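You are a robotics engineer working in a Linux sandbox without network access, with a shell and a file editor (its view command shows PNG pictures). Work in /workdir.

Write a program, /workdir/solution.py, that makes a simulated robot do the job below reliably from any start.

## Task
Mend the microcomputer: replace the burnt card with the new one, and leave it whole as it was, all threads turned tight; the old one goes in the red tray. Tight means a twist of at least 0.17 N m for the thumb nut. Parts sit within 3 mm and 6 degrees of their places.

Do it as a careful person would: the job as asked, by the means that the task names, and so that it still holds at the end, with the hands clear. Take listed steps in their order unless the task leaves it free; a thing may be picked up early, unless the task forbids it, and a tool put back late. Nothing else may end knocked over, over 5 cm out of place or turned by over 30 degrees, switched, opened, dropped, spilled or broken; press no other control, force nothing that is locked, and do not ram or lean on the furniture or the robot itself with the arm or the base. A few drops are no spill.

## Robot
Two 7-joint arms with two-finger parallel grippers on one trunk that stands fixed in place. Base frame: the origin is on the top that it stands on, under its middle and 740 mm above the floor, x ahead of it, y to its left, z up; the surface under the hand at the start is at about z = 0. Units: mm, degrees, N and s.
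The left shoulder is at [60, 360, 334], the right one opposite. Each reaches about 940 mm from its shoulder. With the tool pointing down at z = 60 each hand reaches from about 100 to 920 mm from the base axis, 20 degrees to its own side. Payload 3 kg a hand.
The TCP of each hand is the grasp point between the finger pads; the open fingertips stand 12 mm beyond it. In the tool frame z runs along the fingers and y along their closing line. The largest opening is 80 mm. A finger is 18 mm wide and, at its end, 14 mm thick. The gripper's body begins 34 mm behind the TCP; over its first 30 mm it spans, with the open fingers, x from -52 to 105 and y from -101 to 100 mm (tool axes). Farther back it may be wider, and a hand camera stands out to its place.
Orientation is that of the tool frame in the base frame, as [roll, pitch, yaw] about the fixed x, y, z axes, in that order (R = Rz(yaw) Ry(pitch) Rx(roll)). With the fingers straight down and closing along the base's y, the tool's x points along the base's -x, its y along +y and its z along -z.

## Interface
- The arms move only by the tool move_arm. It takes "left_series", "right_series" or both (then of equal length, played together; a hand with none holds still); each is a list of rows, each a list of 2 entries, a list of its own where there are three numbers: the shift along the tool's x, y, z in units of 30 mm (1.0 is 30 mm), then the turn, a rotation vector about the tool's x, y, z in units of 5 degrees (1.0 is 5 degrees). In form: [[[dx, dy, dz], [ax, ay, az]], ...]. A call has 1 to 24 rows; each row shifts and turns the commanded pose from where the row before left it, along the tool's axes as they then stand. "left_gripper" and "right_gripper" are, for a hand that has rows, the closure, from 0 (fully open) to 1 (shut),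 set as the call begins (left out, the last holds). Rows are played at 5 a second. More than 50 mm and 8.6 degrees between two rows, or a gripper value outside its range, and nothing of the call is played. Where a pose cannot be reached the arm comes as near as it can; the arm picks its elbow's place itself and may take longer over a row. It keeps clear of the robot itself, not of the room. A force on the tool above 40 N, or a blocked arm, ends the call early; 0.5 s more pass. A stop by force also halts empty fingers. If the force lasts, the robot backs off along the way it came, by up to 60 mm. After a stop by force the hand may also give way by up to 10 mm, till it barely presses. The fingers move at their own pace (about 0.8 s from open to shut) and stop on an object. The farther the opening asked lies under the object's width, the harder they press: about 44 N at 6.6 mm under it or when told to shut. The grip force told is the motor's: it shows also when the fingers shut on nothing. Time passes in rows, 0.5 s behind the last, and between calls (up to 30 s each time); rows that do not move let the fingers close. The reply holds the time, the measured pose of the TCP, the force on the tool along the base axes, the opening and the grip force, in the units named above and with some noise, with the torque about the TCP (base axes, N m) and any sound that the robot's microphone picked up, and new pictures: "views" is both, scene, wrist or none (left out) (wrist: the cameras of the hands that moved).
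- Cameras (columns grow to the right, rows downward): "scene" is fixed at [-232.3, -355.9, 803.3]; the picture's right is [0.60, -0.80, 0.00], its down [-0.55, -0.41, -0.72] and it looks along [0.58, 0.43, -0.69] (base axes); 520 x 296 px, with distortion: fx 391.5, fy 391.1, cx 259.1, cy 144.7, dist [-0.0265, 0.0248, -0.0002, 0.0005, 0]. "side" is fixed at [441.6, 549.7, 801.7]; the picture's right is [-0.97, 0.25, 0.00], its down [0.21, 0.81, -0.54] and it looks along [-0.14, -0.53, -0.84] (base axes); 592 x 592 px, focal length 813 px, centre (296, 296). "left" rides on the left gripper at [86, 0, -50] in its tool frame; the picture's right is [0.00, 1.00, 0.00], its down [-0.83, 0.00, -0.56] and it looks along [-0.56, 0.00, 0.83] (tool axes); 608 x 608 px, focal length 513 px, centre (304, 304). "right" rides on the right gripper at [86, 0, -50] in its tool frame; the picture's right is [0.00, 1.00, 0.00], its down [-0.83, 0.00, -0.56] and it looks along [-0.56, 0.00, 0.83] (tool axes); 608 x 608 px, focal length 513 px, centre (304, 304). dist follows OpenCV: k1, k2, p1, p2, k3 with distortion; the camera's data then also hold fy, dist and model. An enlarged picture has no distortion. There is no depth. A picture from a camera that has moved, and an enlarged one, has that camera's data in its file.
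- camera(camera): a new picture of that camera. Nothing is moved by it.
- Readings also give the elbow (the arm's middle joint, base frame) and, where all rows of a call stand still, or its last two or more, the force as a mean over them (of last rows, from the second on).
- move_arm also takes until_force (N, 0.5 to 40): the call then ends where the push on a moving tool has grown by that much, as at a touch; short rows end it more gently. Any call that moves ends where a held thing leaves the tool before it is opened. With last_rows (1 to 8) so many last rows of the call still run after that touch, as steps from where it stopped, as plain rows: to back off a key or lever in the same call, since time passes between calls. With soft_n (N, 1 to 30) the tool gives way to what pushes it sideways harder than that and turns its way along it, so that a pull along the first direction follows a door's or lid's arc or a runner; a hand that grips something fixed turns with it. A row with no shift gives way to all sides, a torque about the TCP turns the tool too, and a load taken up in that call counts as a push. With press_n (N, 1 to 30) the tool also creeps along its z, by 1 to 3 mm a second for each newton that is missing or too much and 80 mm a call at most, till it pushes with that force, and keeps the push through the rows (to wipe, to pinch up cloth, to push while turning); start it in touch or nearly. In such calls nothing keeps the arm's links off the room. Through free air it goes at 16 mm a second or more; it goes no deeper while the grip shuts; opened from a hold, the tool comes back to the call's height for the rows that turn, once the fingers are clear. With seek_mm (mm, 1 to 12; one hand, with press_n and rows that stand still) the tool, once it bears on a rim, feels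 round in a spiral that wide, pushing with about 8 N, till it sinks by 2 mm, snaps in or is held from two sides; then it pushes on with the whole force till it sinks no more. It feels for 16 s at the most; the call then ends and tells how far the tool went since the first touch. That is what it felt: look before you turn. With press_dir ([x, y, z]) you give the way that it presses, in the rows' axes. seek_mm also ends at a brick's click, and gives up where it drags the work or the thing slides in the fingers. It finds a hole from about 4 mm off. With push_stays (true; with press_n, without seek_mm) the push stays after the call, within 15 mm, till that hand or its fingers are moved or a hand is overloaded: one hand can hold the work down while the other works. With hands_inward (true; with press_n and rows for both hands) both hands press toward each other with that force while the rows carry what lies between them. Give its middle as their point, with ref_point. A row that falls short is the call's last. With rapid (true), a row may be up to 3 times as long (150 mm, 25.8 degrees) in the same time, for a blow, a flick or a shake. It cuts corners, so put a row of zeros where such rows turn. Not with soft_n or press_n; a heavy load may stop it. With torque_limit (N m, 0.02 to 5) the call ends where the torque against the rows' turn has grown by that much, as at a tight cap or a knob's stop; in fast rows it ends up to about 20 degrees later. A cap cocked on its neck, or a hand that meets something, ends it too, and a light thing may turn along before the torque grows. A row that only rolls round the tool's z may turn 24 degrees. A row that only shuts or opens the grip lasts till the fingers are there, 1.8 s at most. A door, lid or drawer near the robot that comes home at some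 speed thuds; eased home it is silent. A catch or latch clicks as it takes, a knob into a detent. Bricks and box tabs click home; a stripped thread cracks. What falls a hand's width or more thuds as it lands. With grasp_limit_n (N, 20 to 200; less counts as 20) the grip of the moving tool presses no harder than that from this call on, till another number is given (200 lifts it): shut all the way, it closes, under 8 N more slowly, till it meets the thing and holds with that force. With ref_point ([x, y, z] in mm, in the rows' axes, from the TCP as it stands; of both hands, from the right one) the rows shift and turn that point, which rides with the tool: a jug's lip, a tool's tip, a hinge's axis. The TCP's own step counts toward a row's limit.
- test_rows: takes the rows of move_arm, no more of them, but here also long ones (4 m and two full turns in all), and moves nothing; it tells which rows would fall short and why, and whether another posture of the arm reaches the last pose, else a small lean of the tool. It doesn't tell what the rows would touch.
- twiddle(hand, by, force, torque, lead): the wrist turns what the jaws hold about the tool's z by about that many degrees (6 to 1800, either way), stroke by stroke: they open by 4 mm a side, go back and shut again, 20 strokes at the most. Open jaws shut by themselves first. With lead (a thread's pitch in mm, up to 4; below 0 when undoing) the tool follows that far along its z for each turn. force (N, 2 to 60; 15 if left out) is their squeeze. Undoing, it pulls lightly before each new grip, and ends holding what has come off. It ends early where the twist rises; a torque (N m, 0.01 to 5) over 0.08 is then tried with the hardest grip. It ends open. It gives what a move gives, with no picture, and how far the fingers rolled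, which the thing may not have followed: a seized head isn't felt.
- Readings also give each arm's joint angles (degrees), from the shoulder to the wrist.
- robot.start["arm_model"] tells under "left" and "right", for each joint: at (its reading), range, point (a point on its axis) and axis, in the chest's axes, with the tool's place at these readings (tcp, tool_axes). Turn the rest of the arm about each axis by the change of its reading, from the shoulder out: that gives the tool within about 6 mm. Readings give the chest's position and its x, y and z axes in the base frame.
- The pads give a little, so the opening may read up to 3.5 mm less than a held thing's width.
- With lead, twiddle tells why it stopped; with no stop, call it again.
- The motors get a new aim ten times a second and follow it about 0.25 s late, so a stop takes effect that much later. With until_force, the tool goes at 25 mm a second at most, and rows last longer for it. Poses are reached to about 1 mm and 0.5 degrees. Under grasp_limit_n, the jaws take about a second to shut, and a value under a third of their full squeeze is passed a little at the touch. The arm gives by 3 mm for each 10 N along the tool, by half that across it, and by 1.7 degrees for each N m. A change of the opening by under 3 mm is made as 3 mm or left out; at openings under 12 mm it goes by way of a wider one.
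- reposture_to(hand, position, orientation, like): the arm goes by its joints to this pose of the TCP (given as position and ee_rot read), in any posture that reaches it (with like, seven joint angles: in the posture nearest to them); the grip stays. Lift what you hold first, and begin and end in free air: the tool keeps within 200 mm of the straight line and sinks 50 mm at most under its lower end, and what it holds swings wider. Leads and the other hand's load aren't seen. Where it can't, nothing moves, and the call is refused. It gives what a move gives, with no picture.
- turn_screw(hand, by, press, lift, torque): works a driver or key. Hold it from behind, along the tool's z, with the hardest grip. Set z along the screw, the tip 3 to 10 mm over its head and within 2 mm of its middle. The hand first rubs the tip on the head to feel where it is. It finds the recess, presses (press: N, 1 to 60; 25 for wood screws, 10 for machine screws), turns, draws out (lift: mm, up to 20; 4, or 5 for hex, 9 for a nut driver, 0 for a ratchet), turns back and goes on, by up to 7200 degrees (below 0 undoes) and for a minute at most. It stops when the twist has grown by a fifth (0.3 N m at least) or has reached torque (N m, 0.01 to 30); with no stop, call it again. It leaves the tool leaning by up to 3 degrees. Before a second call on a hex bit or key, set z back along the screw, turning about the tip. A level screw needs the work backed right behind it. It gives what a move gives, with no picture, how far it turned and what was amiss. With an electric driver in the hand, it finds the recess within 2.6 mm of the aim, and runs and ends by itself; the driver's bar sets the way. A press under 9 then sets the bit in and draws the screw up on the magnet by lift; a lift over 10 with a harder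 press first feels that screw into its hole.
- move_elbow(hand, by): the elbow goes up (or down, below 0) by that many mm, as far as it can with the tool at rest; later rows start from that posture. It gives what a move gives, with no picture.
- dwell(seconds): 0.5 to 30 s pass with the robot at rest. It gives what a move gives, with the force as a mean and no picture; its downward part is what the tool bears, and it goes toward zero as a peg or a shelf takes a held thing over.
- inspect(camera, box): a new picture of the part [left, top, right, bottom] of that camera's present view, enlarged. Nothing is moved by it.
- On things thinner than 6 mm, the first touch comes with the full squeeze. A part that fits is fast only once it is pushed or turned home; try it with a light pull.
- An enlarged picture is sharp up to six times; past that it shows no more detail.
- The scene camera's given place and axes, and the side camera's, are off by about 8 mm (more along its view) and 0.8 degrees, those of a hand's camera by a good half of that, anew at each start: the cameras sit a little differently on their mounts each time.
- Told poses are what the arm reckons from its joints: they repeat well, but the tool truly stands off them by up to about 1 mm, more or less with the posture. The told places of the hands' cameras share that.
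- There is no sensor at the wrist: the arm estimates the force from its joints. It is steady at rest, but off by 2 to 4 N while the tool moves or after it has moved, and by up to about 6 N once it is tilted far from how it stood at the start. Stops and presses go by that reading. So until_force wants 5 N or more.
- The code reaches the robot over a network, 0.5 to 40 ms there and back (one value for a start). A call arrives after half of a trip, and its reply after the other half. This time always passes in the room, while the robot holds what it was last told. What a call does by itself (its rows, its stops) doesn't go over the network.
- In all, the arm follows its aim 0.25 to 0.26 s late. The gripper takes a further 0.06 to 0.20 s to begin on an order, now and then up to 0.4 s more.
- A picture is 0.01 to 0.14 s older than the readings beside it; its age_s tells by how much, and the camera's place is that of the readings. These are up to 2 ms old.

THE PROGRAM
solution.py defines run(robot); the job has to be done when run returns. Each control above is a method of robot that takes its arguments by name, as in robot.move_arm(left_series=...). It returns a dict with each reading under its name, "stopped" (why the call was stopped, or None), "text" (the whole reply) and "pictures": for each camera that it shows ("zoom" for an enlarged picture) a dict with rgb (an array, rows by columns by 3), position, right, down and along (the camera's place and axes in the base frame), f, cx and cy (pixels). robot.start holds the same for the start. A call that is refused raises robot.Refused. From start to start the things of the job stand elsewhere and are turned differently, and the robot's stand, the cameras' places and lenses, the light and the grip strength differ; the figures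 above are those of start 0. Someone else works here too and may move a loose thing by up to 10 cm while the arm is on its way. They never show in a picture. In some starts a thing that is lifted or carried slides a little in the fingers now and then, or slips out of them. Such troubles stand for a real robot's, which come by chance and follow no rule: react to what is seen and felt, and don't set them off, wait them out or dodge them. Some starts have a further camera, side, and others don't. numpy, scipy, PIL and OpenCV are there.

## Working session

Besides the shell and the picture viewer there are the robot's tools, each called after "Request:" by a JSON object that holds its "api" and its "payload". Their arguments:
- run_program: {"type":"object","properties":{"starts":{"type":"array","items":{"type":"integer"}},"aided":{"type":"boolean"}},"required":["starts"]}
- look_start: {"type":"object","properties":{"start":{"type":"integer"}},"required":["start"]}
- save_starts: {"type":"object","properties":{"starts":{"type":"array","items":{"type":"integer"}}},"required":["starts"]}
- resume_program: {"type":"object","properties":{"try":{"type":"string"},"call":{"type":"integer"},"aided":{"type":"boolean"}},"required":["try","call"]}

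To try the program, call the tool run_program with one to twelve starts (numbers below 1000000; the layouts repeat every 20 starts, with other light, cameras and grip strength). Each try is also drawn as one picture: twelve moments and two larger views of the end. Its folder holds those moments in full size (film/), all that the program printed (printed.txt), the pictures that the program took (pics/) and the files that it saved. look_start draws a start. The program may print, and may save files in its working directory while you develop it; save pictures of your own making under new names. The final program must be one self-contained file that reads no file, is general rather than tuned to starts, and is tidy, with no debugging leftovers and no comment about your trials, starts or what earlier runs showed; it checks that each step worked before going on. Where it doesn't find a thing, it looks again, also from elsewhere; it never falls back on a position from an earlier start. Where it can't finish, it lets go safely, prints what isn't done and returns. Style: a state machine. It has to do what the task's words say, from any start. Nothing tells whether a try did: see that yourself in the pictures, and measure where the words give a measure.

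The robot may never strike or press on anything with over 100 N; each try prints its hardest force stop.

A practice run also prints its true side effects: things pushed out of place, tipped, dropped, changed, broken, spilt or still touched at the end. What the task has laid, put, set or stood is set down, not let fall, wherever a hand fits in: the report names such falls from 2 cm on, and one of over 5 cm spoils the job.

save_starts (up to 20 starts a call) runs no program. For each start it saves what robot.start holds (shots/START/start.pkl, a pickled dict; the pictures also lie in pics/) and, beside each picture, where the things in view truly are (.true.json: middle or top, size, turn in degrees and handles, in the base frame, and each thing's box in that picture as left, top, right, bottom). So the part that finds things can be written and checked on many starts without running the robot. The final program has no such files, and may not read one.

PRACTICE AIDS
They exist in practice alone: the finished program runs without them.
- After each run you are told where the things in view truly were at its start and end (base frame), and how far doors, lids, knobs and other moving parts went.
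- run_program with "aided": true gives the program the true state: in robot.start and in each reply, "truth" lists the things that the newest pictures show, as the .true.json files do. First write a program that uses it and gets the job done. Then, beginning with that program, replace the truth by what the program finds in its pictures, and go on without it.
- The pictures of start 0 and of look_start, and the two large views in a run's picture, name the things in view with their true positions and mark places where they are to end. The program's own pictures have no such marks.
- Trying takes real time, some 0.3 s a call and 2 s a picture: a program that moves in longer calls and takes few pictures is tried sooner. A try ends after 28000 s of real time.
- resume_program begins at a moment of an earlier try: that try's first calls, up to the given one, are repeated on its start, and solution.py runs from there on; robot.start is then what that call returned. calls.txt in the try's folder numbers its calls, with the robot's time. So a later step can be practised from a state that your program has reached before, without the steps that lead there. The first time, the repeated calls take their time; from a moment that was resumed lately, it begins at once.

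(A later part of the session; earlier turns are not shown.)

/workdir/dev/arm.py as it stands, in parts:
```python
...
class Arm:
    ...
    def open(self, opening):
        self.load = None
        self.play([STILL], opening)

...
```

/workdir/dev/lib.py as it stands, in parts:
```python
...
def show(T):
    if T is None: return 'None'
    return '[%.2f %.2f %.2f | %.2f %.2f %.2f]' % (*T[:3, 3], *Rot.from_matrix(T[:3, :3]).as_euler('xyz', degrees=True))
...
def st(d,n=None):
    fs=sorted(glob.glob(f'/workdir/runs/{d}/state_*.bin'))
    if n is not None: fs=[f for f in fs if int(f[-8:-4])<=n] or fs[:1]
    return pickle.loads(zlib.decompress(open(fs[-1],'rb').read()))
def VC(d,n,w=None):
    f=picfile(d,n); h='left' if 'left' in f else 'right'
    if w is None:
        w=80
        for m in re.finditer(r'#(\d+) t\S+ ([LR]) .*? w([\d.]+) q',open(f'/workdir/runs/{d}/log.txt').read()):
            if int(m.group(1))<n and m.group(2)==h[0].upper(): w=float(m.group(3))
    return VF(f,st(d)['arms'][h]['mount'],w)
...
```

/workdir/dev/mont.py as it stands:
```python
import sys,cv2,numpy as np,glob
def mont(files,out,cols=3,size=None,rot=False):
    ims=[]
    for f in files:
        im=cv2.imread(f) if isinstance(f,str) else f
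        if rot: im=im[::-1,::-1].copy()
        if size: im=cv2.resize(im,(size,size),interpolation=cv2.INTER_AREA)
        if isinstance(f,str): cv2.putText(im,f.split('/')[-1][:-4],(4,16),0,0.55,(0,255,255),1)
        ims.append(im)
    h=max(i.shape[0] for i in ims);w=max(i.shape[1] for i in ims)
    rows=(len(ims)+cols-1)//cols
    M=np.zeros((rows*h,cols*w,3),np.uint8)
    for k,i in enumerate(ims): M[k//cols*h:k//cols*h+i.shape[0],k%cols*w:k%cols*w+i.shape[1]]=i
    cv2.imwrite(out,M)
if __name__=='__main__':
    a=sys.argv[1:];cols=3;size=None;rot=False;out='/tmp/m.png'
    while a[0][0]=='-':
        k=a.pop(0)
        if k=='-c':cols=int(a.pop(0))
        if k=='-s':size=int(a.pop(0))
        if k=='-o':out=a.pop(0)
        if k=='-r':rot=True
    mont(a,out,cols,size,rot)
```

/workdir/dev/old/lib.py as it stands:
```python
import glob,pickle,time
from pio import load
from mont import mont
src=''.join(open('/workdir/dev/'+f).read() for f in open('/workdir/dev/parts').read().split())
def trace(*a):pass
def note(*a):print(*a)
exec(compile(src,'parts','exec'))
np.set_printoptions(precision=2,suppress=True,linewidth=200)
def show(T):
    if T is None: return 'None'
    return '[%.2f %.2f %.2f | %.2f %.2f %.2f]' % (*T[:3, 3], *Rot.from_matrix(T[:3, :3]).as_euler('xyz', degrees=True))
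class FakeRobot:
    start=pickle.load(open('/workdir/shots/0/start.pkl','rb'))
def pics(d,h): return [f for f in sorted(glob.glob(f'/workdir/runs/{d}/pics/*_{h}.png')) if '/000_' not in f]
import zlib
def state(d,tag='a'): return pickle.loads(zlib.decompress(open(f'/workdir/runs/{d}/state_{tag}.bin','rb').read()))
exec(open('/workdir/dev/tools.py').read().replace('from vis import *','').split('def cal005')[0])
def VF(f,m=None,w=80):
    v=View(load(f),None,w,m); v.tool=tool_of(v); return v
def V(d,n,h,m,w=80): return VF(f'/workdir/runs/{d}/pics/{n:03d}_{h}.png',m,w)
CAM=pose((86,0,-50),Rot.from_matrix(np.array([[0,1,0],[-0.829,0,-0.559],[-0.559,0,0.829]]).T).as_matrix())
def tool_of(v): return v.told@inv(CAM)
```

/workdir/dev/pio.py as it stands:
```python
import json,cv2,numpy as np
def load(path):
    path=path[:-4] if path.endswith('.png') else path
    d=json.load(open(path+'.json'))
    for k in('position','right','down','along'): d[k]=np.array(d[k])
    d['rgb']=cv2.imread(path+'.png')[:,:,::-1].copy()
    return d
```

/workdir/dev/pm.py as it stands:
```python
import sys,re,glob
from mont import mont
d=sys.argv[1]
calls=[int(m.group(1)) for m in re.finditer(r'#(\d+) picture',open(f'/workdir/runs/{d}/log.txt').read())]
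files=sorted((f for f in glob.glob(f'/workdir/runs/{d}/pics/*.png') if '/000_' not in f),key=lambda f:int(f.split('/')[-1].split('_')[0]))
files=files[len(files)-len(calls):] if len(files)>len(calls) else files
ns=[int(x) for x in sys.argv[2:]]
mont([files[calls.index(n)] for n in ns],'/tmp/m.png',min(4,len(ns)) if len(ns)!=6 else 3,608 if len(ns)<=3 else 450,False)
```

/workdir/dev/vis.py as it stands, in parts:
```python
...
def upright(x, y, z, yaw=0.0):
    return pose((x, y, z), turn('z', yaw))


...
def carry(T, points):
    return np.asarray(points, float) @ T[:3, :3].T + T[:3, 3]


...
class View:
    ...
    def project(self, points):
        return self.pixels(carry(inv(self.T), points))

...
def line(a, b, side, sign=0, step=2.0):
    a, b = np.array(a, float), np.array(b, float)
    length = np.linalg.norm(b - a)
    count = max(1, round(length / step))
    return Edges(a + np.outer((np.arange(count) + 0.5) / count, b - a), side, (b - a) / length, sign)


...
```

```bash
cd /workdir/dev; for s in 56 62 63 65 66 70 71 72; do echo == $s; grep -E 'TROUBLE|SABOTAGE|examine' ../runs/018_start$s/log.txt | cut -c1-150; done
```

```text
== 56
    examine red tray [ 328.04 -101.63   17.  ] 1.69 [326.70 -105.45 0.00 | 0.00 0.00 2.35]
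    examine burnt card [322.16 -89.56  43.09] 1.4 [336.07 -84.87 8.01 | -86.29 -0.04 -25.07]
    examine new card [151.43 186.02  68.  ] 1.36 [152.15 185.11 74.79 | 0.70 -1.70 9.48]
== 62
    examine red tray [214.24 -74.98  17.  ] 1.74 [213.33 -75.38 0.00 | 0.00 0.00 -11.58]
    examine burnt card [201.57 -70.04  56.72] 1.29 [207.56 -92.90 7.82 | 90.02 0.84 -14.74]
    examine new card [239.   235.28  68.  ] 1.37 [240.06 235.98 74.93 | 0.18 -0.16 -1.80]
== 63
SABOTAGE lid [319.58 172.32 48.29 | 0.00 0.00 36.80]
TROUBLE put the lid aside the lid slipped out of the fingers
    examine lid [319.18 172.53  17.  ] 1.34 [324.83 172.38 11.30 | 0.14 12.23 33.41]
    examine red tray [ 194.27 -211.78   17.  ] 1.81 [193.48 -214.88 0.00 | 0.00 0.00 7.37]
    examine burnt card [ 176.32 -209.36   43.  ] 1.3 [181.77 -195.59 8.80 | -86.30 -0.74 28.99]
    examine new card [175.85 126.86  68.  ] 1.28 [177.58 129.03 72.94 | 1.04 -0.11 -5.52]
TROUBLE put the lid on the lid does not go over the studs
== 65
    examine red tray [ 260.13 -201.55   17.  ] 1.56 [259.68 -206.04 0.00 | 0.00 0.00 34.09]
    examine burnt card [ 257.47 -189.22   41.78] 1.37 [273.16 -186.54 9.50 | -85.93 1.07 -35.15]
    examine new card [195.22 158.    68.  ] 1.43 [196.75 157.44 75.78 | 1.25 0.03 16.67]
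TROUBLE put the new card in its slot the new card does not go into its slot
SABOTAGE right nut [307.43 -106.52 106.17 | -0.30 0.00 -115.50]
TROUBLE set the right nut on its stud the right nut slipped out of the fingers
    examine right nut [ 307.44 -106.42   15.  ] 1.28 [307.56 -106.35 15.74 | -2.50 -0.34 0.13]
SABOTAGE left nut [287.09 113.19 106.91 | -0.00 0.50 -103.10]
TROUBLE set the left nut on its stud the left nut slipped out of the fingers
    examine left nut [287.09 113.42  15.  ] 1.44 [288.99 179.77 16.81 | 0.40 1.44 0.03]
== 66
SABOTAGE lid [435.65 164.58 28.47 | -0.00 0.20 0.20]
TROUBLE put the lid aside the lid slipped out of the fingers
    examine lid [435.65 164.48  17.  ] 1.49 [435.99 164.45 2.50 | -0.15 0.01 0.32]
    examine red tray [ 325.07 -213.92   17.  ] 1.81 [324.21 -213.12 0.00 | 0.00 0.00 0.64]
    examine burnt card [ 320.24 -195.78   43.11] 1.41 [334.91 -192.32 9.70 | -85.77 0.76 -27.99]
    examine new card [157.24 141.52  68.  ] 1.35 [157.56 143.13 75.54 | 0.64 -0.07 12.81]
== 70
SABOTAGE left nut [308.48 260.88 35.52 | 0.40 0.10 -44.70]
TROUBLE put the left nut aside the left nut slipped out of the fingers
    examine left nut [308.04 260.47  17.  ] 0.89 [310.06 257.73 14.09 | 46.00 3.74 34.05]
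  #150 t279.5 R travel<views_of<places_to_examine p[340.9 203.0 290.5] y119.7 F[-1.1, 0.5, -0.6] T-0.08 w80.0 q[62, 15, 0, 103, 0, 60, -56] head pan, 
  #152 t281.9 R travel<views_of<places_to_examine p[238.6 139.5 262.9] y59.9 F[0.8, -0.4, -1.0] T-0.02 w80.0 q[66, -3, 3, 138, -4, 30, 14] head pan, t
    examine left nut [279.74 100.65 114.71] 0.89 [273.37 97.74 122.77 | 75.04 -4.02 -86.13]
    examine left nut [308.02 255.43   8.04] 1.46 [308.39 260.54 15.93 | 1.42 -0.29 0.00]
    examine red tray [175.37 -76.18  17.  ] 1.77 [173.41 -78.11 0.00 | 0.00 0.00 3.22]
    examine burnt card [179.46 -61.76  43.29] 1.46 [193.12 -67.56 8.74 | -85.92 -0.35 -64.16]
    examine new card [142.26 147.61  68.  ] 1.41 [144.03 150.00 75.21 | 1.12 -0.40 28.70]
== 71
    examine red tray [ 308.99 -196.61   17.  ] 1.86 [307.62 -195.46 0.00 | 0.00 0.00 6.83]
SABOTAGE burnt card [280.27 4.19 115.68 | -0.30 0.09 0.34]
TROUBLE pull the burnt card the burnt card slipped out of the fingers
    examine burnt card [268.26   4.09 107.6 ] 1.38 [280.74 4.31 102.04 | 0.42 -0.46 0.34]
    examine burnt card [ 292.58 -196.71   60.04] 1.4 [316.54 -177.24 9.90 | -85.53 0.57 -31.87]
    examine new card [308.61 137.68  68.  ] 1.42 [309.33 137.35 76.22 | 0.96 -0.31 -23.56]
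SABOTAGE new card [300.43 100.66 186.52 | 0.77 -0.13 -16.56]
TROUBLE put the new card in its slot the new card slipped out of the fingers
    examine new card [300.28 100.75  15.  ] 1.24 [284.96 74.23 58.90 | 32.40 -0.08 -4.53]
TROUBLE put the new card in its slot the fingers missed the new card
    examine new card [285.38  78.31  52.37] 1.43 [284.69 74.11 58.41 | 32.65 -0.12 -4.82]
TROUBLE put the new card in its slot the fingers missed the new card
    examine new card [285.    77.97  51.75] 1.44 [284.63 74.10 58.15 | 32.67 -0.08 -4.94]
TROUBLE put the new card in its slot the fingers missed the new card
    examine new card [285.25  78.18  52.14] 1.43 [284.73 74.14 58.60 | 32.66 -0.05 -4.91]
TROUBLE put the new card in its slot the new card is not where it was
    examine new card [285.11  78.44  51.86] 1.37 [284.89 74.11 58.56 | 32.61 -0.04 -4.82]
TROUBLE put the new card in its slot the fingers missed the new card
    examine new card [285.11  78.01  52.13] 1.42 [284.39 73.98 58.49 | 32.86 -0.16 -5.11]
TROUBLE put the new card in its slot the fingers missed the new card
    examine new card [284.71  78.15  51.93] 1.35 [284.47 73.94 58.46 | 32.85 -0.04 -5.06]
TROUBLE put the new card in its slot the new card is not where it was
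    examine new card [284.86  78.26  51.73] 1.35 [284.28 74.47 58.11 | 32.81 0.03 -5.20]
TROUBLE put the new card in its slot the new card is not where it was
== 72
    examine red tray [ 247.5  -161.55   17.  ] 1.78 [247.85 -162.40 0.00 | 0.00 0.00 -0.79]
    examine burnt card [ 244.27 -146.29   42.84] 1.38 [262.51 -138.75 10.17 | -85.50 0.37 -32.74]
    examine new card [270.97 213.75  68.  ] 1.47 [270.19 214.51 74.97 | 0.88 -0.11 23.86]
```

```bash
cd /workdir/dev; grep -n -m1 'SABOTAGE new' ../runs/018_start71/log.txt; awk '/SABOTAGE new/{f=1} f' ../runs/018_start71/log.txt | sed -e 's/ q\[[^]]*\]//' | cut -c1-170 | head -60
```

```text
360:SABOTAGE new card [300.43 100.66 186.52 | 0.77 -0.13 -16.56]
SABOTAGE new card [300.43 100.66 186.52 | 0.77 -0.13 -16.56]
  #226 t401.6 R travel<insert p[300.0 101.9 190.9] y73.1 F[-0.4, -0.1, 0.6] T0.08 w41.0 heard: thud
  #227 t402.9 R travel<insert p[300.0 101.9 190.9] y73.1 F[-0.1, -0.2, 0.6] T0.08 w0.0 
TROUBLE put the new card in its slot the new card slipped out of the fingers
STATE put the new card in its slot call 227
  #228 t405.6 R travel<views_of<locate p[303.5 97.8 165.3] y140.0 F[-0.7, -0.1, 1.1] T0.15 w79.9 
  #229 picture {'camera': 'right'}
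  #230 t408.6 R travel<views_of<locate p[297.5 98.4 164.3] y39.7 F[-0.2, 0.0, 0.4] T0.11 w79.9 
  #231 picture {'camera': 'right'}
    examine new card [300.28 100.75  15.  ] 1.24 [284.96 74.23 58.90 | 32.40 -0.08 -4.53]
    TRUE new card [286.5  92.9  29.3] err [ 0.5 -0.1 -0.7] yaw -4.5/-94.0 tilt 32.4/32
    grip right 112.2 [285.40 79.92 66.72 | -179.91 -27.60 -94.57]
  #232 t415.0 R travel<take<fetch p[286.7 101.2 150.4] y85.8 F[2.4, 0.4, 0.5] T0.16 w51.8 
  #233 t416.3 R go<travel<take p[287.5 101.0 107.0] y85.3 F[0.0, 0.7, 1.0] T0.22 w51.8 
  #234 picture {'camera': 'right'}
    refit new card [285.00 74.05 59.13 | 32.35 -0.22 -4.67] share 0.82 [0.6]
    TRUE new card [286.6  92.7  29.6] err [ 0.6 -0.3 -0.4] yaw -4.7/-94.0 tilt 32.4/32
  #235 t417.3 R go<grasp<take p[286.5 95.2 97.8] y85.2 F[-0.6, 1.3, 0.6] T0.4 w51.8 
  #236 t419.0 R feel<grasp<take p[285.9 85.6 74.1] y85.5 F[0.3, 5.4, 5.8] T0.46 w51.8 
  #237 t420.5 R feel<grasp<take p[285.9 85.5 73.5] y85.6 F[-0.6, 1.0, 1.0] T0.31 w51.8 stopped in row 5 (right hand): the force on the tool changed by as much as was aske
  #238 t421.2 R go<grasp<take p[285.9 85.7 75.1] y85.4 F[-0.7, 2.1, -0.8] T0.21 w51.8 
TROUBLE put the new card in its slot the fingers missed the new card
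  #239 t423.5 R feel<back_off p[285.6 85.6 120.2] y85.2 F[-0.7, -0.2, -1.4] T0.08 w51.8 
STATE put the new card in its slot call 239
  #240 t424.2 R go<rise<travel p[286.0 85.7 150.9] y85.2 F[0.6, 0.2, 0.4] T-0.03 w51.8 
  #241 t427.1 R travel<views_of<locate p[282.1 77.2 201.9] y20.3 F[0.3, 0.0, 0.0] T-0.01 w79.9 
  #242 picture {'camera': 'right'}
  #243 t431.7 R travel<views_of<locate p[288.5 78.4 201.8] y179.9 F[0.3, -0.8, 0.6] T0.12 w79.9 
  #244 picture {'camera': 'right'}
    examine new card [285.38  78.31  52.37] 1.43 [284.69 74.11 58.41 | 32.65 -0.12 -4.82]
    TRUE new card [286.3  92.9  28.9] err [ 0.3 -0.1 -1.1] yaw -4.8/-95.0 tilt 32.6/33
    grip right 119.1 [285.39 82.56 64.17 | -179.82 -47.35 -94.95]
  #245 t439.2 R travel<take<fetch p[287.9 115.3 150.0] y85.3 F[-1.6, 1.8, 0.9] T0.11 w51.8 
  #246 t440.3 R go<travel<take p[287.9 115.3 94.5] y85.2 F[-0.1, -0.2, 0.9] T0.25 w51.8 
  #247 picture {'camera': 'right'}
    refit new card [284.60 73.66 58.47 | 32.80 -0.24 -4.87] share 0.91 [0.91]
    TRUE new card [286.3  92.5  29.1] err [ 0.3 -0.5 -0.9] yaw -4.9/-95.0 tilt 32.8/33
  #248 t441.3 R go<grasp<take p[287.6 106.7 87.5] y85.2 F[0.5, 1.7, 0.1] T0.2 w51.8 
  #249 t443.0 R feel<grasp<take p[285.9 87.3 68.7] y84.8 F[1.4, 2.2, 0.8] T0.32 w52.2 
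  #250 t444.1 R feel<grasp<take p[284.9 87.3 68.2] y84.9 F[0.1, 1.3, 0.5] T0.24 w51.8 stopped in row 3 (right hand): the force on the tool changed by as much as was asked
  #251 t444.8 R go<grasp<take p[285.5 88.6 69.3] y84.8 F[0.2, -0.1, -0.1] T0.21 w51.8 
TROUBLE put the new card in its slot the fingers missed the new card
  #252 t447.1 R feel<back_off p[285.6 88.5 114.8] y84.8 F[0.1, 1.8, -0.5] T0.04 w51.8 
STATE put the new card in its slot call 252
  #253 t448.1 R go<rise<travel p[285.4 88.2 149.9] y84.9 F[1.0, 0.9, -0.4] T-0.07 w51.8 
  #254 t451.5 R travel<views_of<locate p[280.5 77.0 202.4] y20.2 F[0.8, 1.9, 0.0] T0.04 w79.9 
  #255 picture {'camera': 'right'}
  #256 t456.0 R travel<views_of<locate p[289.5 78.2 201.8] y180.3 F[-0.2, 0.9, 0.1] T0.02 w79.9 
  #257 picture {'camera': 'right'}
    examine new card [285.    77.97  51.75] 1.44 [284.63 74.10 58.15 | 32.67 -0.08 -4.94]
    TRUE new card [286.3  92.9  28.7] err [ 0.3 -0.1 -1.3] yaw -4.9/-95.0 tilt 32.7/33
    grip right 131.5 [285.29 81.86 64.61 | -179.89 -42.33 -95.02]
  #258 t463.7 R travel<take<fetch p[287.2 111.7 150.2] y85.0 F[0.7, 0.4, -0.2] T0.17 w51.8 
  #259 t464.8 R go<travel<take p[288.1 112.3 97.8] y84.8 F[0.9, 0.5, 1.5] T0.24 w51.8 
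  #260 picture {'camera': 'right'}
    refit new card [284.86 73.87 58.87 | 32.72 -0.22 -4.83] share 0.95 [0.91]
    TRUE new card [286.6  92.7  29.4] err [ 0.6 -0.3 -0.6] yaw -4.8/-95.0 tilt 32.7/33
  #261 t465.6 R go<grasp<take p[288.5 105.6 91.5] y85.2 F[0.6, 1.8, 2.1] T0.22 w51.8 
  #262 t467.3 R feel<grasp<take p[285.2 86.6 71.0] y85.6 F[0.3, 5.0, 3.4] T0.47 w52.2 
  #263 t468.8 R feel<grasp<take p[285.6 86.9 70.2] y85.3 F[-0.9, 1.2, 1.5] T0.26 w51.8 stopped in row 5 (right hand): the force on the tool changed by as much as was aske
```

```bash
cd /workdir/dev; python pm.py 018_start71 229 231 234 242 244 247
```

```text
(no output)
```

View /tmp/m.png

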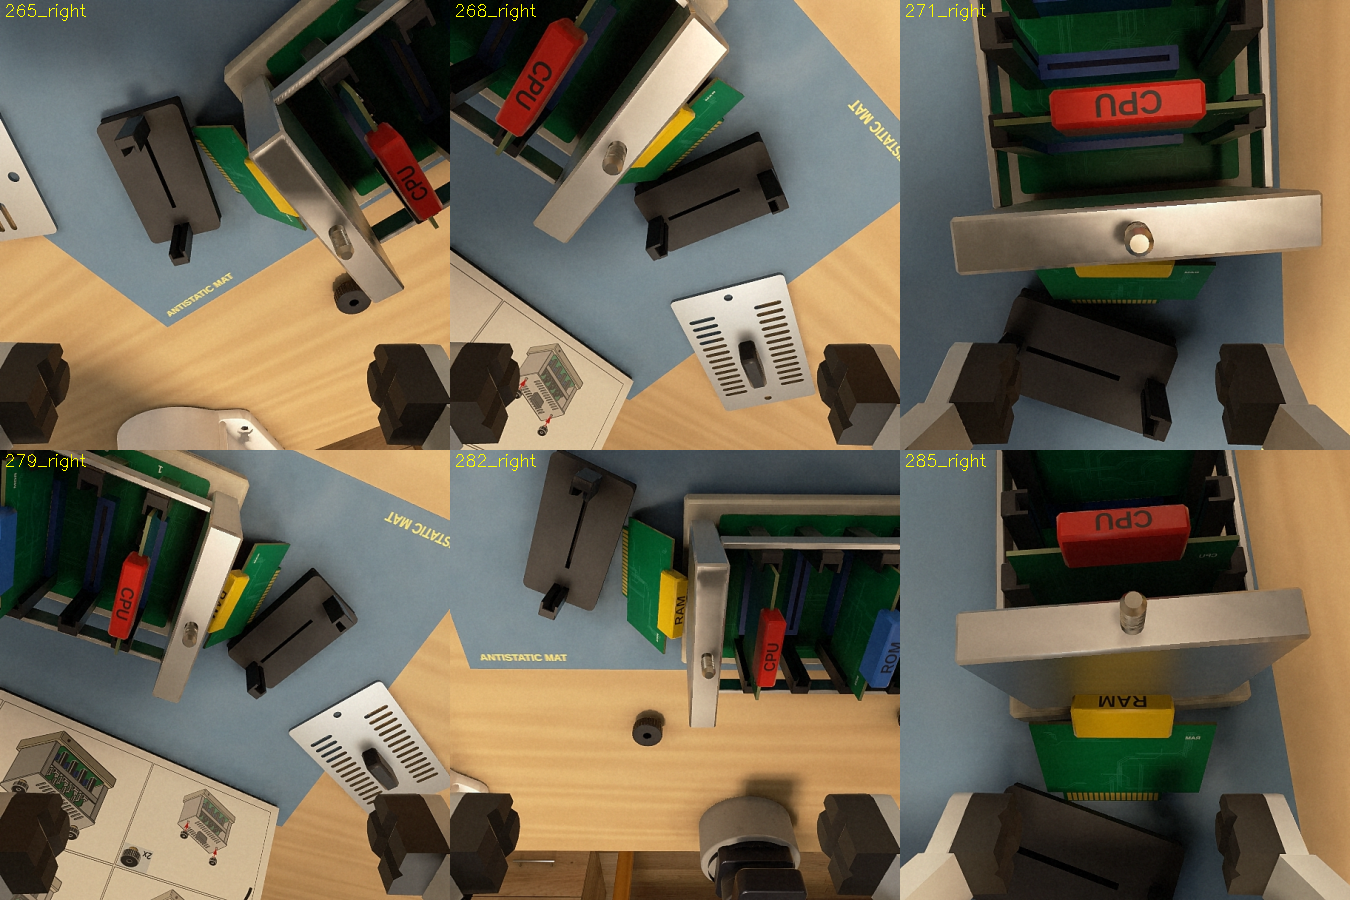

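```bash
cd /workdir/runs; for f in 0*_start*/log.txt; do d=${f%%/*}; n=$(grep -c SABOTAGE $f); awk -v d=$d '/SABOTAGE/{s=NR} /^  #[0-9]+ t/{p2=p1;p1=$0} /TROUBLE.*(slipped|turned in)/{ if (NR-s>6 || !s) {sub(/ q\[[^]]*\]/,"",p1); print d, $0, "::", substr(p1,1,170)} }' $f; done 2>/dev/null | cut -c1-260; ls -d 0*_start* | wc -l
```

```text
014_start40 TROUBLE put the left nut aside the left thumb nut slipped out of the fingers ::   #137 t229.7 R go<travel<park p[144.8 87.7 143.9] y-0.2 F[1.4, -0.4, 0.8] T0.08 w12.5 heard: thud | stopped in row 6 (right hand): the held thing left the tool; the co
014_start46 TROUBLE put the right nut aside the right thumb nut slipped out of the fingers ::   #71 t113.6 L feel<descend<lower p[143.8 -92.7 29.7] y-0.1 F[-1.4, 0.3, 2.0] T0.09 w2.2 stopped in row 5 (left hand): the held thing left the tool; the commanded pos
014_start46 TROUBLE put the new card in its slot the new card slipped out of the fingers ::   #216 t341.0 R go<rise<travel p[157.2 143.8 178.5] y102.7 F[-1.4, -2.5, -1.6] T-0.14 w0.0 stopped in row 4 (right hand): the held thing left the tool; the commanded po
014_start58 TROUBLE put the lid on the lid slipped out of the fingers ::   #249 t417.6 L go<rise<travel p[479.7 517.9 180.2] y-29.9 F[2.0, 0.3, 0.3] T0.02 w0.0 stopped in row 7 (left hand): the held thing left the tool; the commanded pose is n
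014_start58 TROUBLE start the left nut the left thumb nut slipped out of the fingers ::   #362 t638.4 R start_nut p[229.2 162.2 122.4] y257.2 F[-1.3, -1.1, 1.0] T-0.07 w0.0 stopped in row 20 (right hand): the held thing left the tool; the commanded pose is n
015_start42 TROUBLE put the new card in its slot the new card slipped out of the fingers ::   #285 t490.6 R feel<lower<touch_bench p[68.3 131.0 26.0] y14.9 F[1.4, 0.0, -0.4] T-0.12 w0.0 stopped in row 4 (right hand): the held thing left the tool; the commanded
015_start45 TROUBLE put the new card in its slot the new card slipped out of the fingers ::   #211 t350.6 R travel<insert p[219.0 55.8 203.8] y95.3 F[0.5, 0.6, 1.6] T-0.04 w0.0 heard: thud | stopped in row 7 (right hand): the held thing left the tool; the comm
017_start61 TROUBLE put the new card in its slot the new card slipped out of the fingers ::   #234 t398.6 R travel<insert p[185.5 62.7 203.2] y86.4 F[-0.1, 0.0, 0.1] T0.09 w0.0 stopped in row 7 (right hand): the held thing left the tool; the commanded pose is 
64
```

```bash
cd /workdir/dev; cat tools.py mont.py; ./py <<'EOF'
from lib import *
d='018_start71'
s=st(d,227); C=s['things']['cage']['T']; print(show(C))
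S=st(d,220)
import re
print([l for l in open(f'/workdir/runs/{d}/log.txt') if 'refit new card' in l][:2])
def wire(v,T,boxes,col):
    im=v.im
    for b in boxes:
        P=np.array([(x,y,z) for x in b[0] for y in b[1] for z in b[2]],float)
        uv=v.project(carry(T,P))
        for i in range(8):
            for k in (1,2,4):
                if not i&k: cv2.line(im,tuple(np.int32((uv[i]+.5)*2*16)),tuple(np.int32((uv[i|k]+.5)*2*16)),col,1,cv2.LINE_AA,4)
cage=[((-54,54),(-82,82),(-105,-97)),((-43,43),(65,79),(-97,-3)),((-3,3),(69,75),(-3,12))]+[((s*40,s*43),(-65,65),(-25,-19)) for s in(-1,1)]+[((s*33,s*40),(y-5,y+5),(-90,-25)) for s in (-1,1) for y in (42,14)]
stand=[((-42,42),(-18,18),(-76,-66))]+[((s*33,s*40),(-5,5),(-66,-32)) for s in(-1,1)]
ims=[]
for n in (229,234,242,244):
    v=VC(d,n); v.im=cv2.resize(np.uint8(v.rgb),None,fx=2,fy=2,interpolation=cv2.INTER_CUBIC)
    wire(v,C,cage,(255,0,255)); wire(v,upright(309.33,137.35,76,-23.56),stand,(0,255,255))
    ims.append(v.im)
cv2.imwrite('/tmp/m.png',np.vstack([np.hstack([ims[0][:800,200:],ims[1][:800,100:1116]]),np.hstack([ims[2][:800,:1016],ims[3][:800,100:1116]])])[...,::-1])
EOF
```

```text
from vis import *
from pio import load
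from mont import mont
import glob
np.set_printoptions(precision=2,suppress=True,linewidth=200)
def rect(view,T,u0,u1,v0,v1,res=0.1,gain=1.0,grid=5):
    """picture laid on plane z=0 of T; u right, v up"""
    us=np.arange(u0,u1,res)+res/2;vs=np.arange(v1,v0,-res)-res/2
    U,V=np.meshgrid(us,vs);P=carry(T,np.stack([U,V,0*U],-1))
    uv=view.project(P).astype('f4')
    im=cv2.remap(view.rgb,uv[...,0],uv[...,1],cv2.INTER_CUBIC)
    im=np.clip(255*(np.clip(im,0,255)/255)**(1/gain),0,255).astype(np.uint8)[:,:,::-1].copy()
    o=im.copy()
    for u in np.arange(np.ceil(u0/grid)*grid,u1,grid):
        x=int(round((u-u0)/res));cv2.line(o,(x,0),(x,9999),(255,255,0),1);cv2.putText(im,'%g'%u,(x+2,10),0,.35,(255,255,255))
    for v in np.arange(np.ceil(v0/grid)*grid,v1,grid):
        y=int(round((v1-v)/res));cv2.line(o,(0,y),(9999,y),(255,255,0),1);cv2.putText(im,'%g'%v,(1,y-2),0,.35,(255,255,255))
    return cv2.addWeighted(im,.75,o,.25,0)
def overlay(view,model,T,zoom=1,box=None,gain=1.3,matches=True):
    e=model(carry(inv(T),view.eye))
    uv=view.project(carry(T,e.points))
    if box is None: box=[0,0,view.rgb.shape[1],view.rgb.shape[0]]
    if box=='auto':
        c=(uv.min(0)+uv.max(0))/2;h=min(300,(uv.max(0)-uv.min(0)).max()/2+25);c=np.clip(c,h,608-h);box=np.r_[c-h,c+h].astype(int);zoom=600/(2*h)
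    im=view.rgb[box[1]:box[3],box[0]:box[2]]
    im=(255*(im/255)**(1/gain)).astype(np.uint8)[:,:,::-1]
    im=cv2.resize(im,None,fx=zoom,fy=zoom,interpolation=cv2.INTER_CUBIC)
    f=lambda p:tuple(np.round(((p+.5-box[:2])*zoom-.5)*16).astype(int))
    for p in uv:
        if np.abs(p).max()<3000: cv2.circle(im,f(p),14,(255,0,255),-1,cv2.LINE_AA,4)
    if matches:
        for p in match_edges(view,e,T,2)[1]: cv2.circle(im,f(p),11,(0,255,0),-1,cv2.LINE_AA,4)
    return im[::-1,::-1].copy()
def cal005(d,h):
    fl=[f for f in sorted(glob.glob(f'{d}/pics/*_left.png')) if '000_' not in f]
    sc,lid=spot_lid(View(load(fl[0])),(230,15),150,[105],np.arange(-90,90,3.))
    fs=fl[1:] if h=='left' else [f for f in sorted(glob.glob(f'{d}/pics/*_right.png')) if '000_' not in f]
    m,lid=calibrate([View(load(f)) for f in fs[:3]],lid)
    return m,lid,[View(load(f),m) for f in fs]
import sys,cv2,numpy as np,glob
def mont(files,out,cols=3,size=None,rot=False):
    ims=[]
    for f in files:
        im=cv2.imread(f) if isinstance(f,str) else f
        if rot: im=im[::-1,::-1].copy()
        if size: im=cv2.resize(im,(size,size),interpolation=cv2.INTER_AREA)
        if isinstance(f,str): cv2.putText(im,f.split('/')[-1][:-4],(4,16),0,0.55,(0,255,255),1)
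        ims.append(im)
    h=max(i.shape[0] for i in ims);w=max(i.shape[1] for i in ims)
    rows=(len(ims)+cols-1)//cols
    M=np.zeros((rows*h,cols*w,3),np.uint8)
    for k,i in enumerate(ims): M[k//cols*h:k//cols*h+i.shape[0],k%cols*w:k%cols*w+i.shape[1]]=i
    cv2.imwrite(out,M)
if __name__=='__main__':
    a=sys.argv[1:];cols=3;size=None;rot=False;out='/tmp/m.png'
    while a[0][0]=='-':
        k=a.pop(0)
        if k=='-c':cols=int(a.pop(0))
        if k=='-s':size=int(a.pop(0))
        if k=='-o':out=a.pop(0)
        if k=='-r':rot=True
    mont(a,out,cols,size,rot)
[280.67 -9.89 105.00 | 0.00 0.00 0.07]
['    refit new card [308.93 137.18 75.48 | 1.60 -0.13 -23.57] share 1.00 [0.87]\n', '    refit new card [285.00 74.05 59.13 | 32.35 -0.22 -4.67] share 0.82 [0.6]\n']
```

View /tmp/m.png

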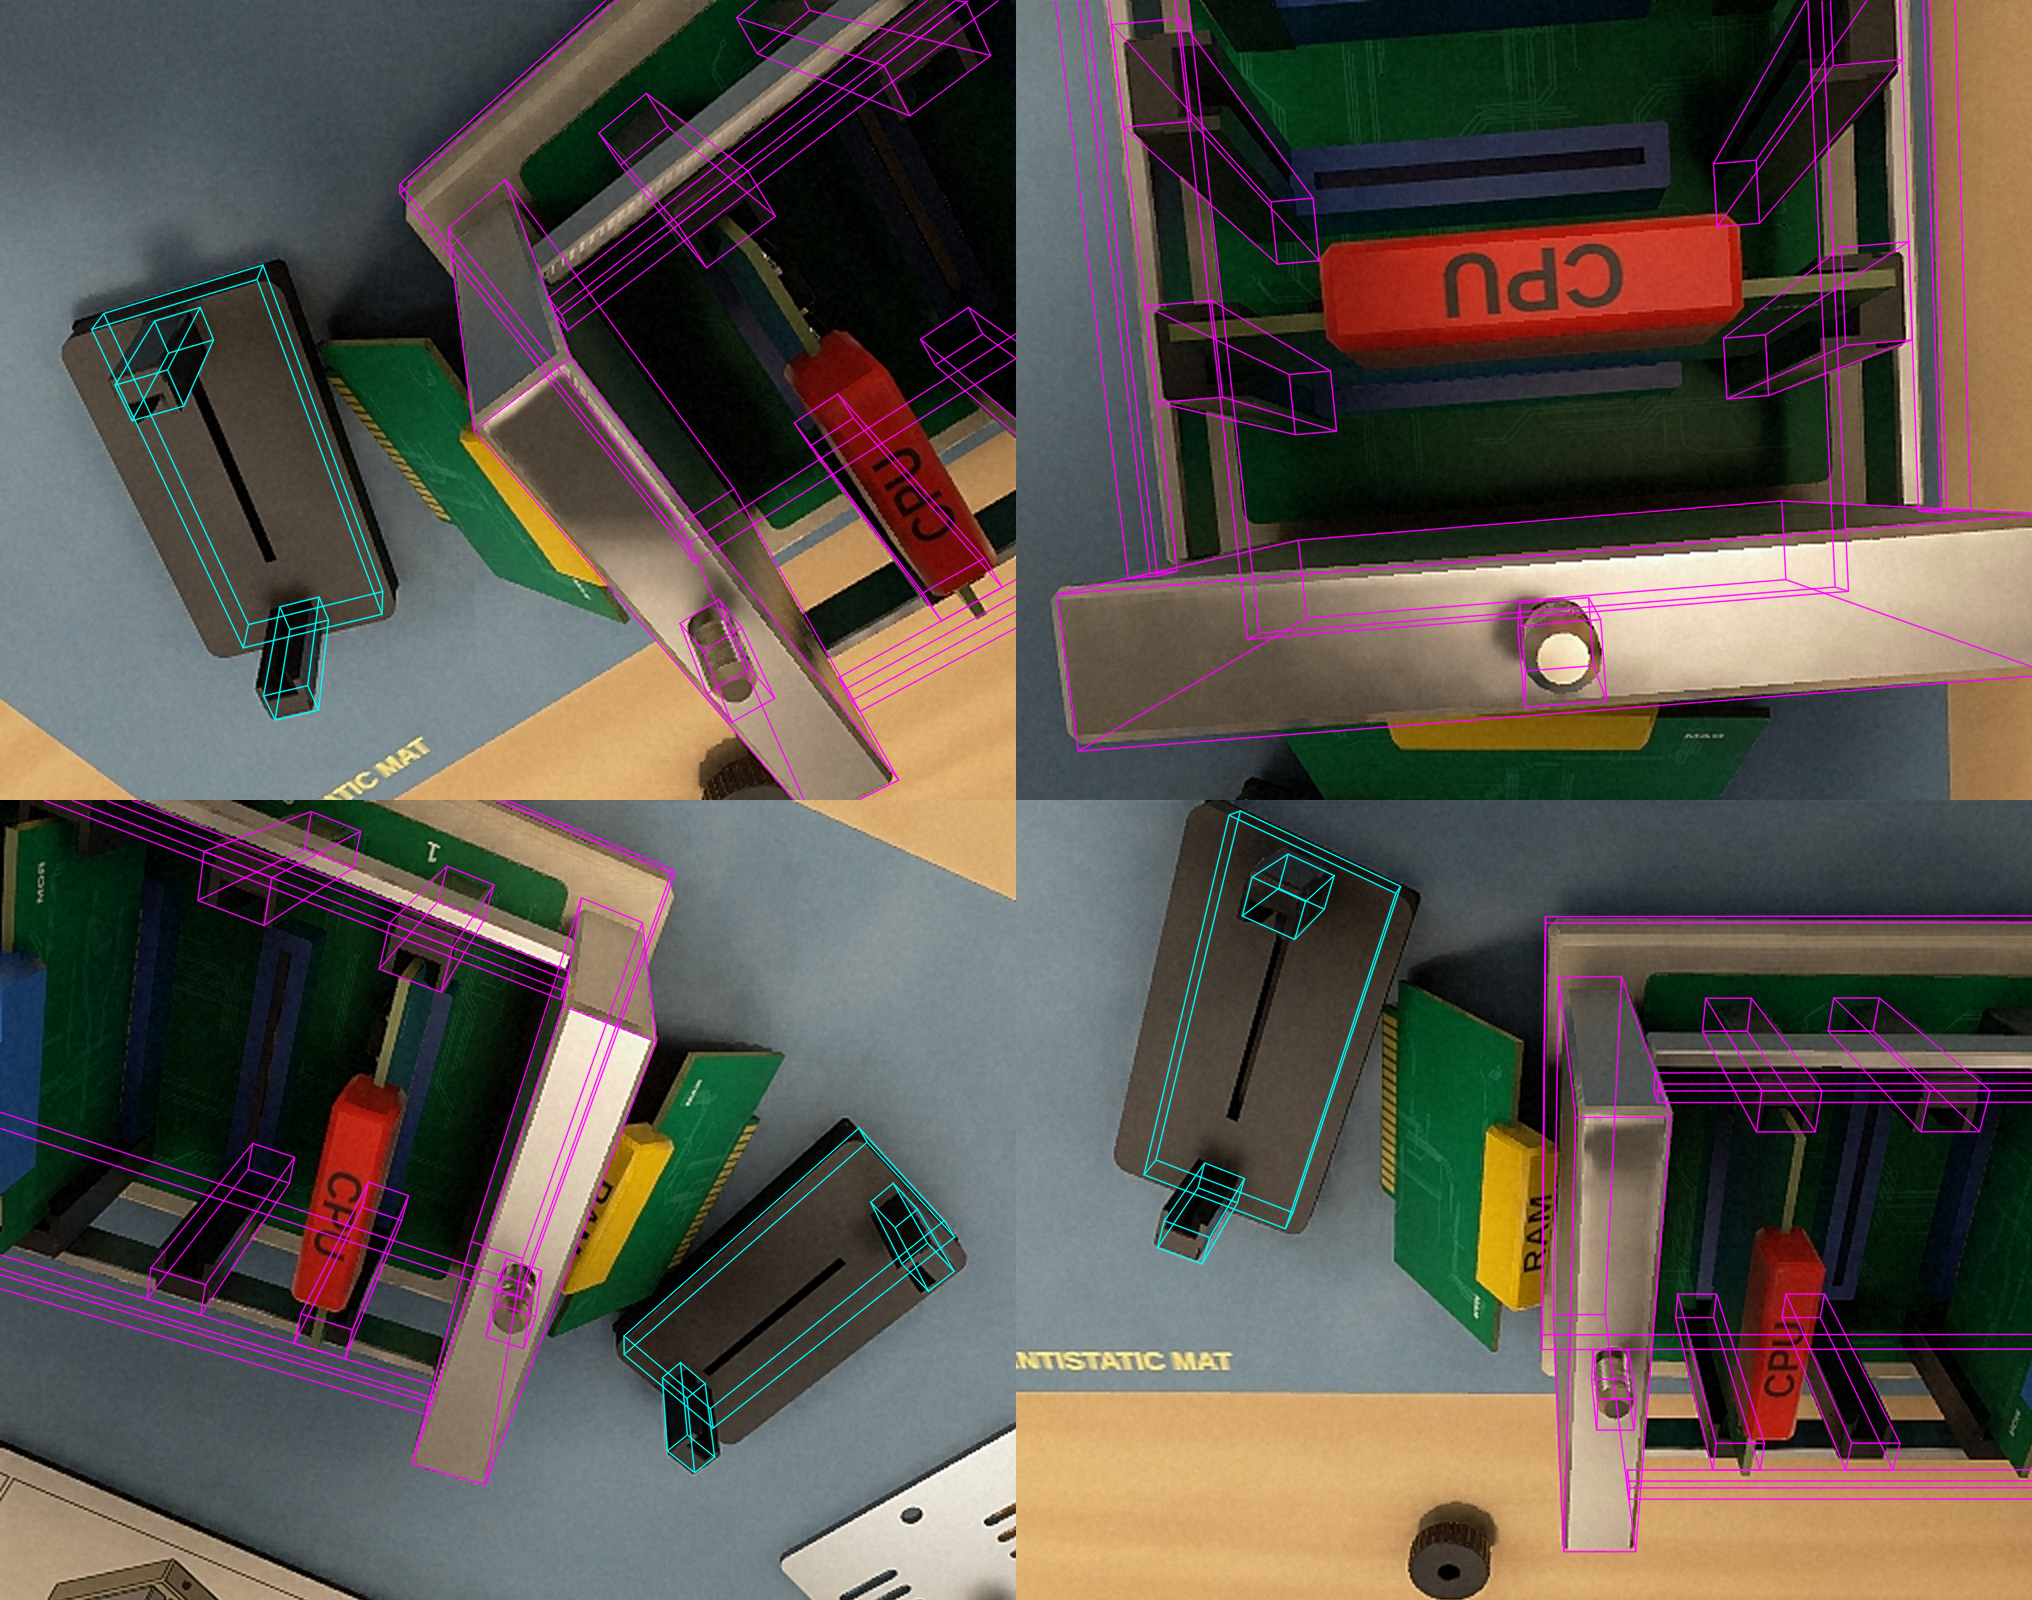

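```bash
cd /workdir/dev; n=$(grep -n -m1 'does not go into' ../runs/018_start65/log.txt | cut -d: -f1); sed -n "$((n-22)),$((n+24))p" ../runs/018_start65/log.txt | sed -e 's/ q\[[^]]*\]//' | cut -c1-150; echo; n=$(grep -n -m1 'does not go over' ../runs/018_start63/log.txt | cut -d: -f1); sed -n "$((n-52)),$((n-14))p" ../runs/018_start63/log.txt | sed -e 's/ q\[[^]]*\]//' | grep -v 'refit' | cut -c1-150
```

```text
    in hand [2.36 -1.21 1.21 | -169.69 -0.83 -91.42] share 0.73
    in hand [7.72 -0.44 -1.41 | -160.40 0.71 -89.89] share 0.64
    in hand [-3.82 0.24 4.56 | 179.45 1.37 -89.17] share 0.64
    in hand [-0.06 -0.55 2.49 | -174.36 0.10 -90.47] share 0.84
    in hand [-3.74 0.00 4.51 | 179.44 1.18 -89.48] share 0.67
    in hand [1.50 -1.34 5.88 | -171.16 -1.02 -90.98] share 0.72
    in hand [2.40 -1.20 1.18 | -169.67 -0.84 -91.34] share 0.74
    in hand [-2.17 -0.34 6.83 | -177.55 0.38 -90.09] share 0.64
    in hand [-0.07 -0.53 2.50 | -174.37 0.12 -90.46] share 0.83
    in hand [-0.07 -0.53 2.50 | -174.37 0.12 -90.45] share 0.84
    in hand [2.36 -1.21 1.21 | -169.69 -0.83 -91.42] share 0.73
    in hand [0.68 -1.06 4.99 | -172.31 -0.76 -90.95] share 0.78
    in hand [1.45 -1.35 5.79 | -171.24 -1.04 -91.00] share 0.73
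    hold [-0.08 -0.53 2.50 | -174.38 0.10 -90.44] lean 5.6 share 0.84
    TRUE new card [230.3   6.4 116.4] err [ 1.3  0.4 -0.6] yaw 0.2/-90.0 tilt 0.5/1
  #213 picture {'camera': 'right'}
    refit cage [230.75 -8.91 105.00 | 0.00 0.00 -0.03] share 0.94 [0.71]
    TRUE cage [230.7  -8.9  58. ] err [0.7 0.1 0. ] yaw -0.0/-90.0 tilt 0.0/0
  #214 t392.6 R go<settle<insert p[230.5 4.7 150.5] y89.7 F[-1.6, 1.5, -0.3] T0.11 w34.9 
  #215 t393.3 R go<settle<insert p[229.4 5.8 147.4] y89.7 F[-0.6, -0.2, 0.2] T0.05 w34.9 
  #216 t394.0 R go<settle<insert p[230.9 5.6 145.2] y89.2 F[-1.6, 0.3, 0.2] T0.14 w34.9 
  #217 t398.6 R feel<insert p[230.7 6.2 108.9] y89.3 F[-0.5, -0.7, 1.9] T0.04 w34.7 stopped in row 20 (right hand): the force on the tool changed by a
TROUBLE put the new card in its slot the new card does not go into its slot
  #218 t402.7 R feel<lift<back_off p[230.4 6.5 154.3] y89.2 F[0.8, 0.7, -0.6] T0.06 w34.7 
  #219 picture {'camera': 'right'}
    in hand [1.79 -0.33 2.83 | -172.11 0.34 -90.00] share 0.65
    in hand [8.25 -0.91 3.46 | -159.82 -0.15 -91.26] share 0.57
    in hand [8.50 -0.70 3.25 | -159.91 0.24 -90.96] share 0.64
    in hand [7.97 -2.12 3.66 | -160.06 -0.97 -92.05] share 0.66
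    in hand [2.22 -1.09 6.87 | -169.34 -0.54 -91.48] share 0.71
    in hand [2.22 -1.09 6.86 | -169.35 -0.56 -91.42] share 0.69
    in hand [4.92 -1.55 5.35 | -164.83 -0.51 -91.91] share 0.57
    in hand [5.08 -1.71 5.27 | -164.53 -0.97 -92.30] share 0.65
    in hand [3.52 -0.99 11.56 | -158.64 0.91 -90.19] share 0.61
    in hand [-0.80 -0.86 4.87 | -175.93 -0.04 -91.12] share 0.62
    in hand [1.52 -0.49 1.89 | -172.70 0.16 -90.16] share 0.60
    in hand [-1.37 -0.45 5.20 | -176.88 0.29 -90.43] share 0.55
    in hand [-0.75 -0.96 4.85 | -175.96 -0.14 -91.30] share 0.63
    in hand [5.11 -1.09 -0.14 | -167.19 -0.40 -91.10] share 0.53
    in hand [-0.78 -0.79 4.86 | -175.92 0.03 -91.02] share 0.59
    in hand [0.78 -0.70 -0.25 | -174.19 0.20 -90.88] share 0.65
    in hand [-0.09 0.17 -1.43 | -175.65 0.93 -89.70] share 0.60
    in hand [3.62 -0.50 -3.33 | -170.56 0.41 -90.62] share 0.56
    in hand [2.03 -0.72 3.28 | -171.65 0.08 -90.62] share 0.63
    in hand [1.96 -0.32 3.32 | -171.68 0.44 -90.07] share 0.66
    hold [2.22 -1.09 6.87 | -169.34 -0.54 -91.48] lean 10.6 share 0.71
    TRUE new card [231.    6.6 112.8] err [1.  1.6 0.8] yaw 0.6/-90.0 tilt 5.0/1

    TRUE cage [228.6  -9.7  58. ] err [-1.4  0.3  0. ] yaw 0.0/-90.0 tilt 0.0/0
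    grip left 0.6 [451.94 354.97 17.68 | 180.00 0.00 119.68]
  #251 t459.8 L travel<take<fetch p[453.0 354.7 147.9] y-60.6 F[-1.2, -1.0, -1.2] T0.01 w34.4 
  #252 t461.4 L go<travel<take p[451.4 355.5 62.1] y-60.1 F[-0.5, 0.2, -0.2] T0.04 w34.4 
  #253 picture {'camera': 'left'}
    TRUE lid [452.1 354.7  13.7] err [-0.9 -0.3  0.7] yaw 29.7/-60.0 tilt 0.0/0
  #254 t462.5 L go<grasp<take p[452.4 354.9 53.5] y-60.1 F[-1.9, 0.7, 0.3] T0.15 w34.4 
  #255 t464.3 L feel<grasp<take p[452.8 354.8 24.4] y-60.4 F[-1.1, 0.3, 1.5] T0.14 w34.4 
  #256 t465.8 L feel<grasp<take p[452.1 354.3 18.4] y-60.5 F[-0.7, -0.5, 0.0] T0.07 w34.4 
  #257 t466.9 L shut<grasp<take p[452.0 354.3 18.4] y-60.5 F[-0.4, -0.5, 0.2] T-0.04 w13.9 
  #258 t468.9 L feel<lift<take p[452.5 354.2 34.4] y-60.5 F[-0.8, 1.0, -3.6] T0.1 w13.9 
  #259 t469.6 L go<rise<travel p[452.1 354.3 47.7] y-60.4 F[-0.1, 1.7, -3.9] T0.04 w13.9 
  #260 t474.1 L travel<close p[228.6 -9.8 151.6] y-90.0 F[-0.7, 1.9, -3.7] T0.03 w13.9 
  #261 picture {'camera': 'left'}
    in hand [0.31 -0.57 15.33 | -179.69 0.00 90.04] share 0.99
    hold [0.31 -0.57 15.33 | -179.69 0.00 90.04] lean -0.3 share 0.99
    TRUE lid [228.   -9.6 146.8] err [-1.   0.4  0.8] yaw -0.0/-90.0 tilt 0.1/0
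  #262 t475.3 L go<settle<close p[229.2 -9.6 141.3] y-90.0 F[-1.1, 0.6, -1.9] T0.04 w13.9 
  #263 t476.1 L go<settle<close p[229.4 -9.9 138.4] y-90.0 F[-0.5, 0.9, -0.5] T-0.02 w13.9 
  #264 t476.8 L go<settle<close p[229.6 -10.2 136.4] y-90.0 F[-2.4, 1.6, -2.6] T0.02 w13.9 
  #265 t478.2 L feel<close p[229.7 -10.0 132.2] y-90.0 F[-2.1, 0.9, -1.0] T0.11 w13.9 stopped in row 4 (left hand): the force on the tool changed by a
    spot [340.00 212.00 0.00 | 0.00 0.00 -45.00]
```

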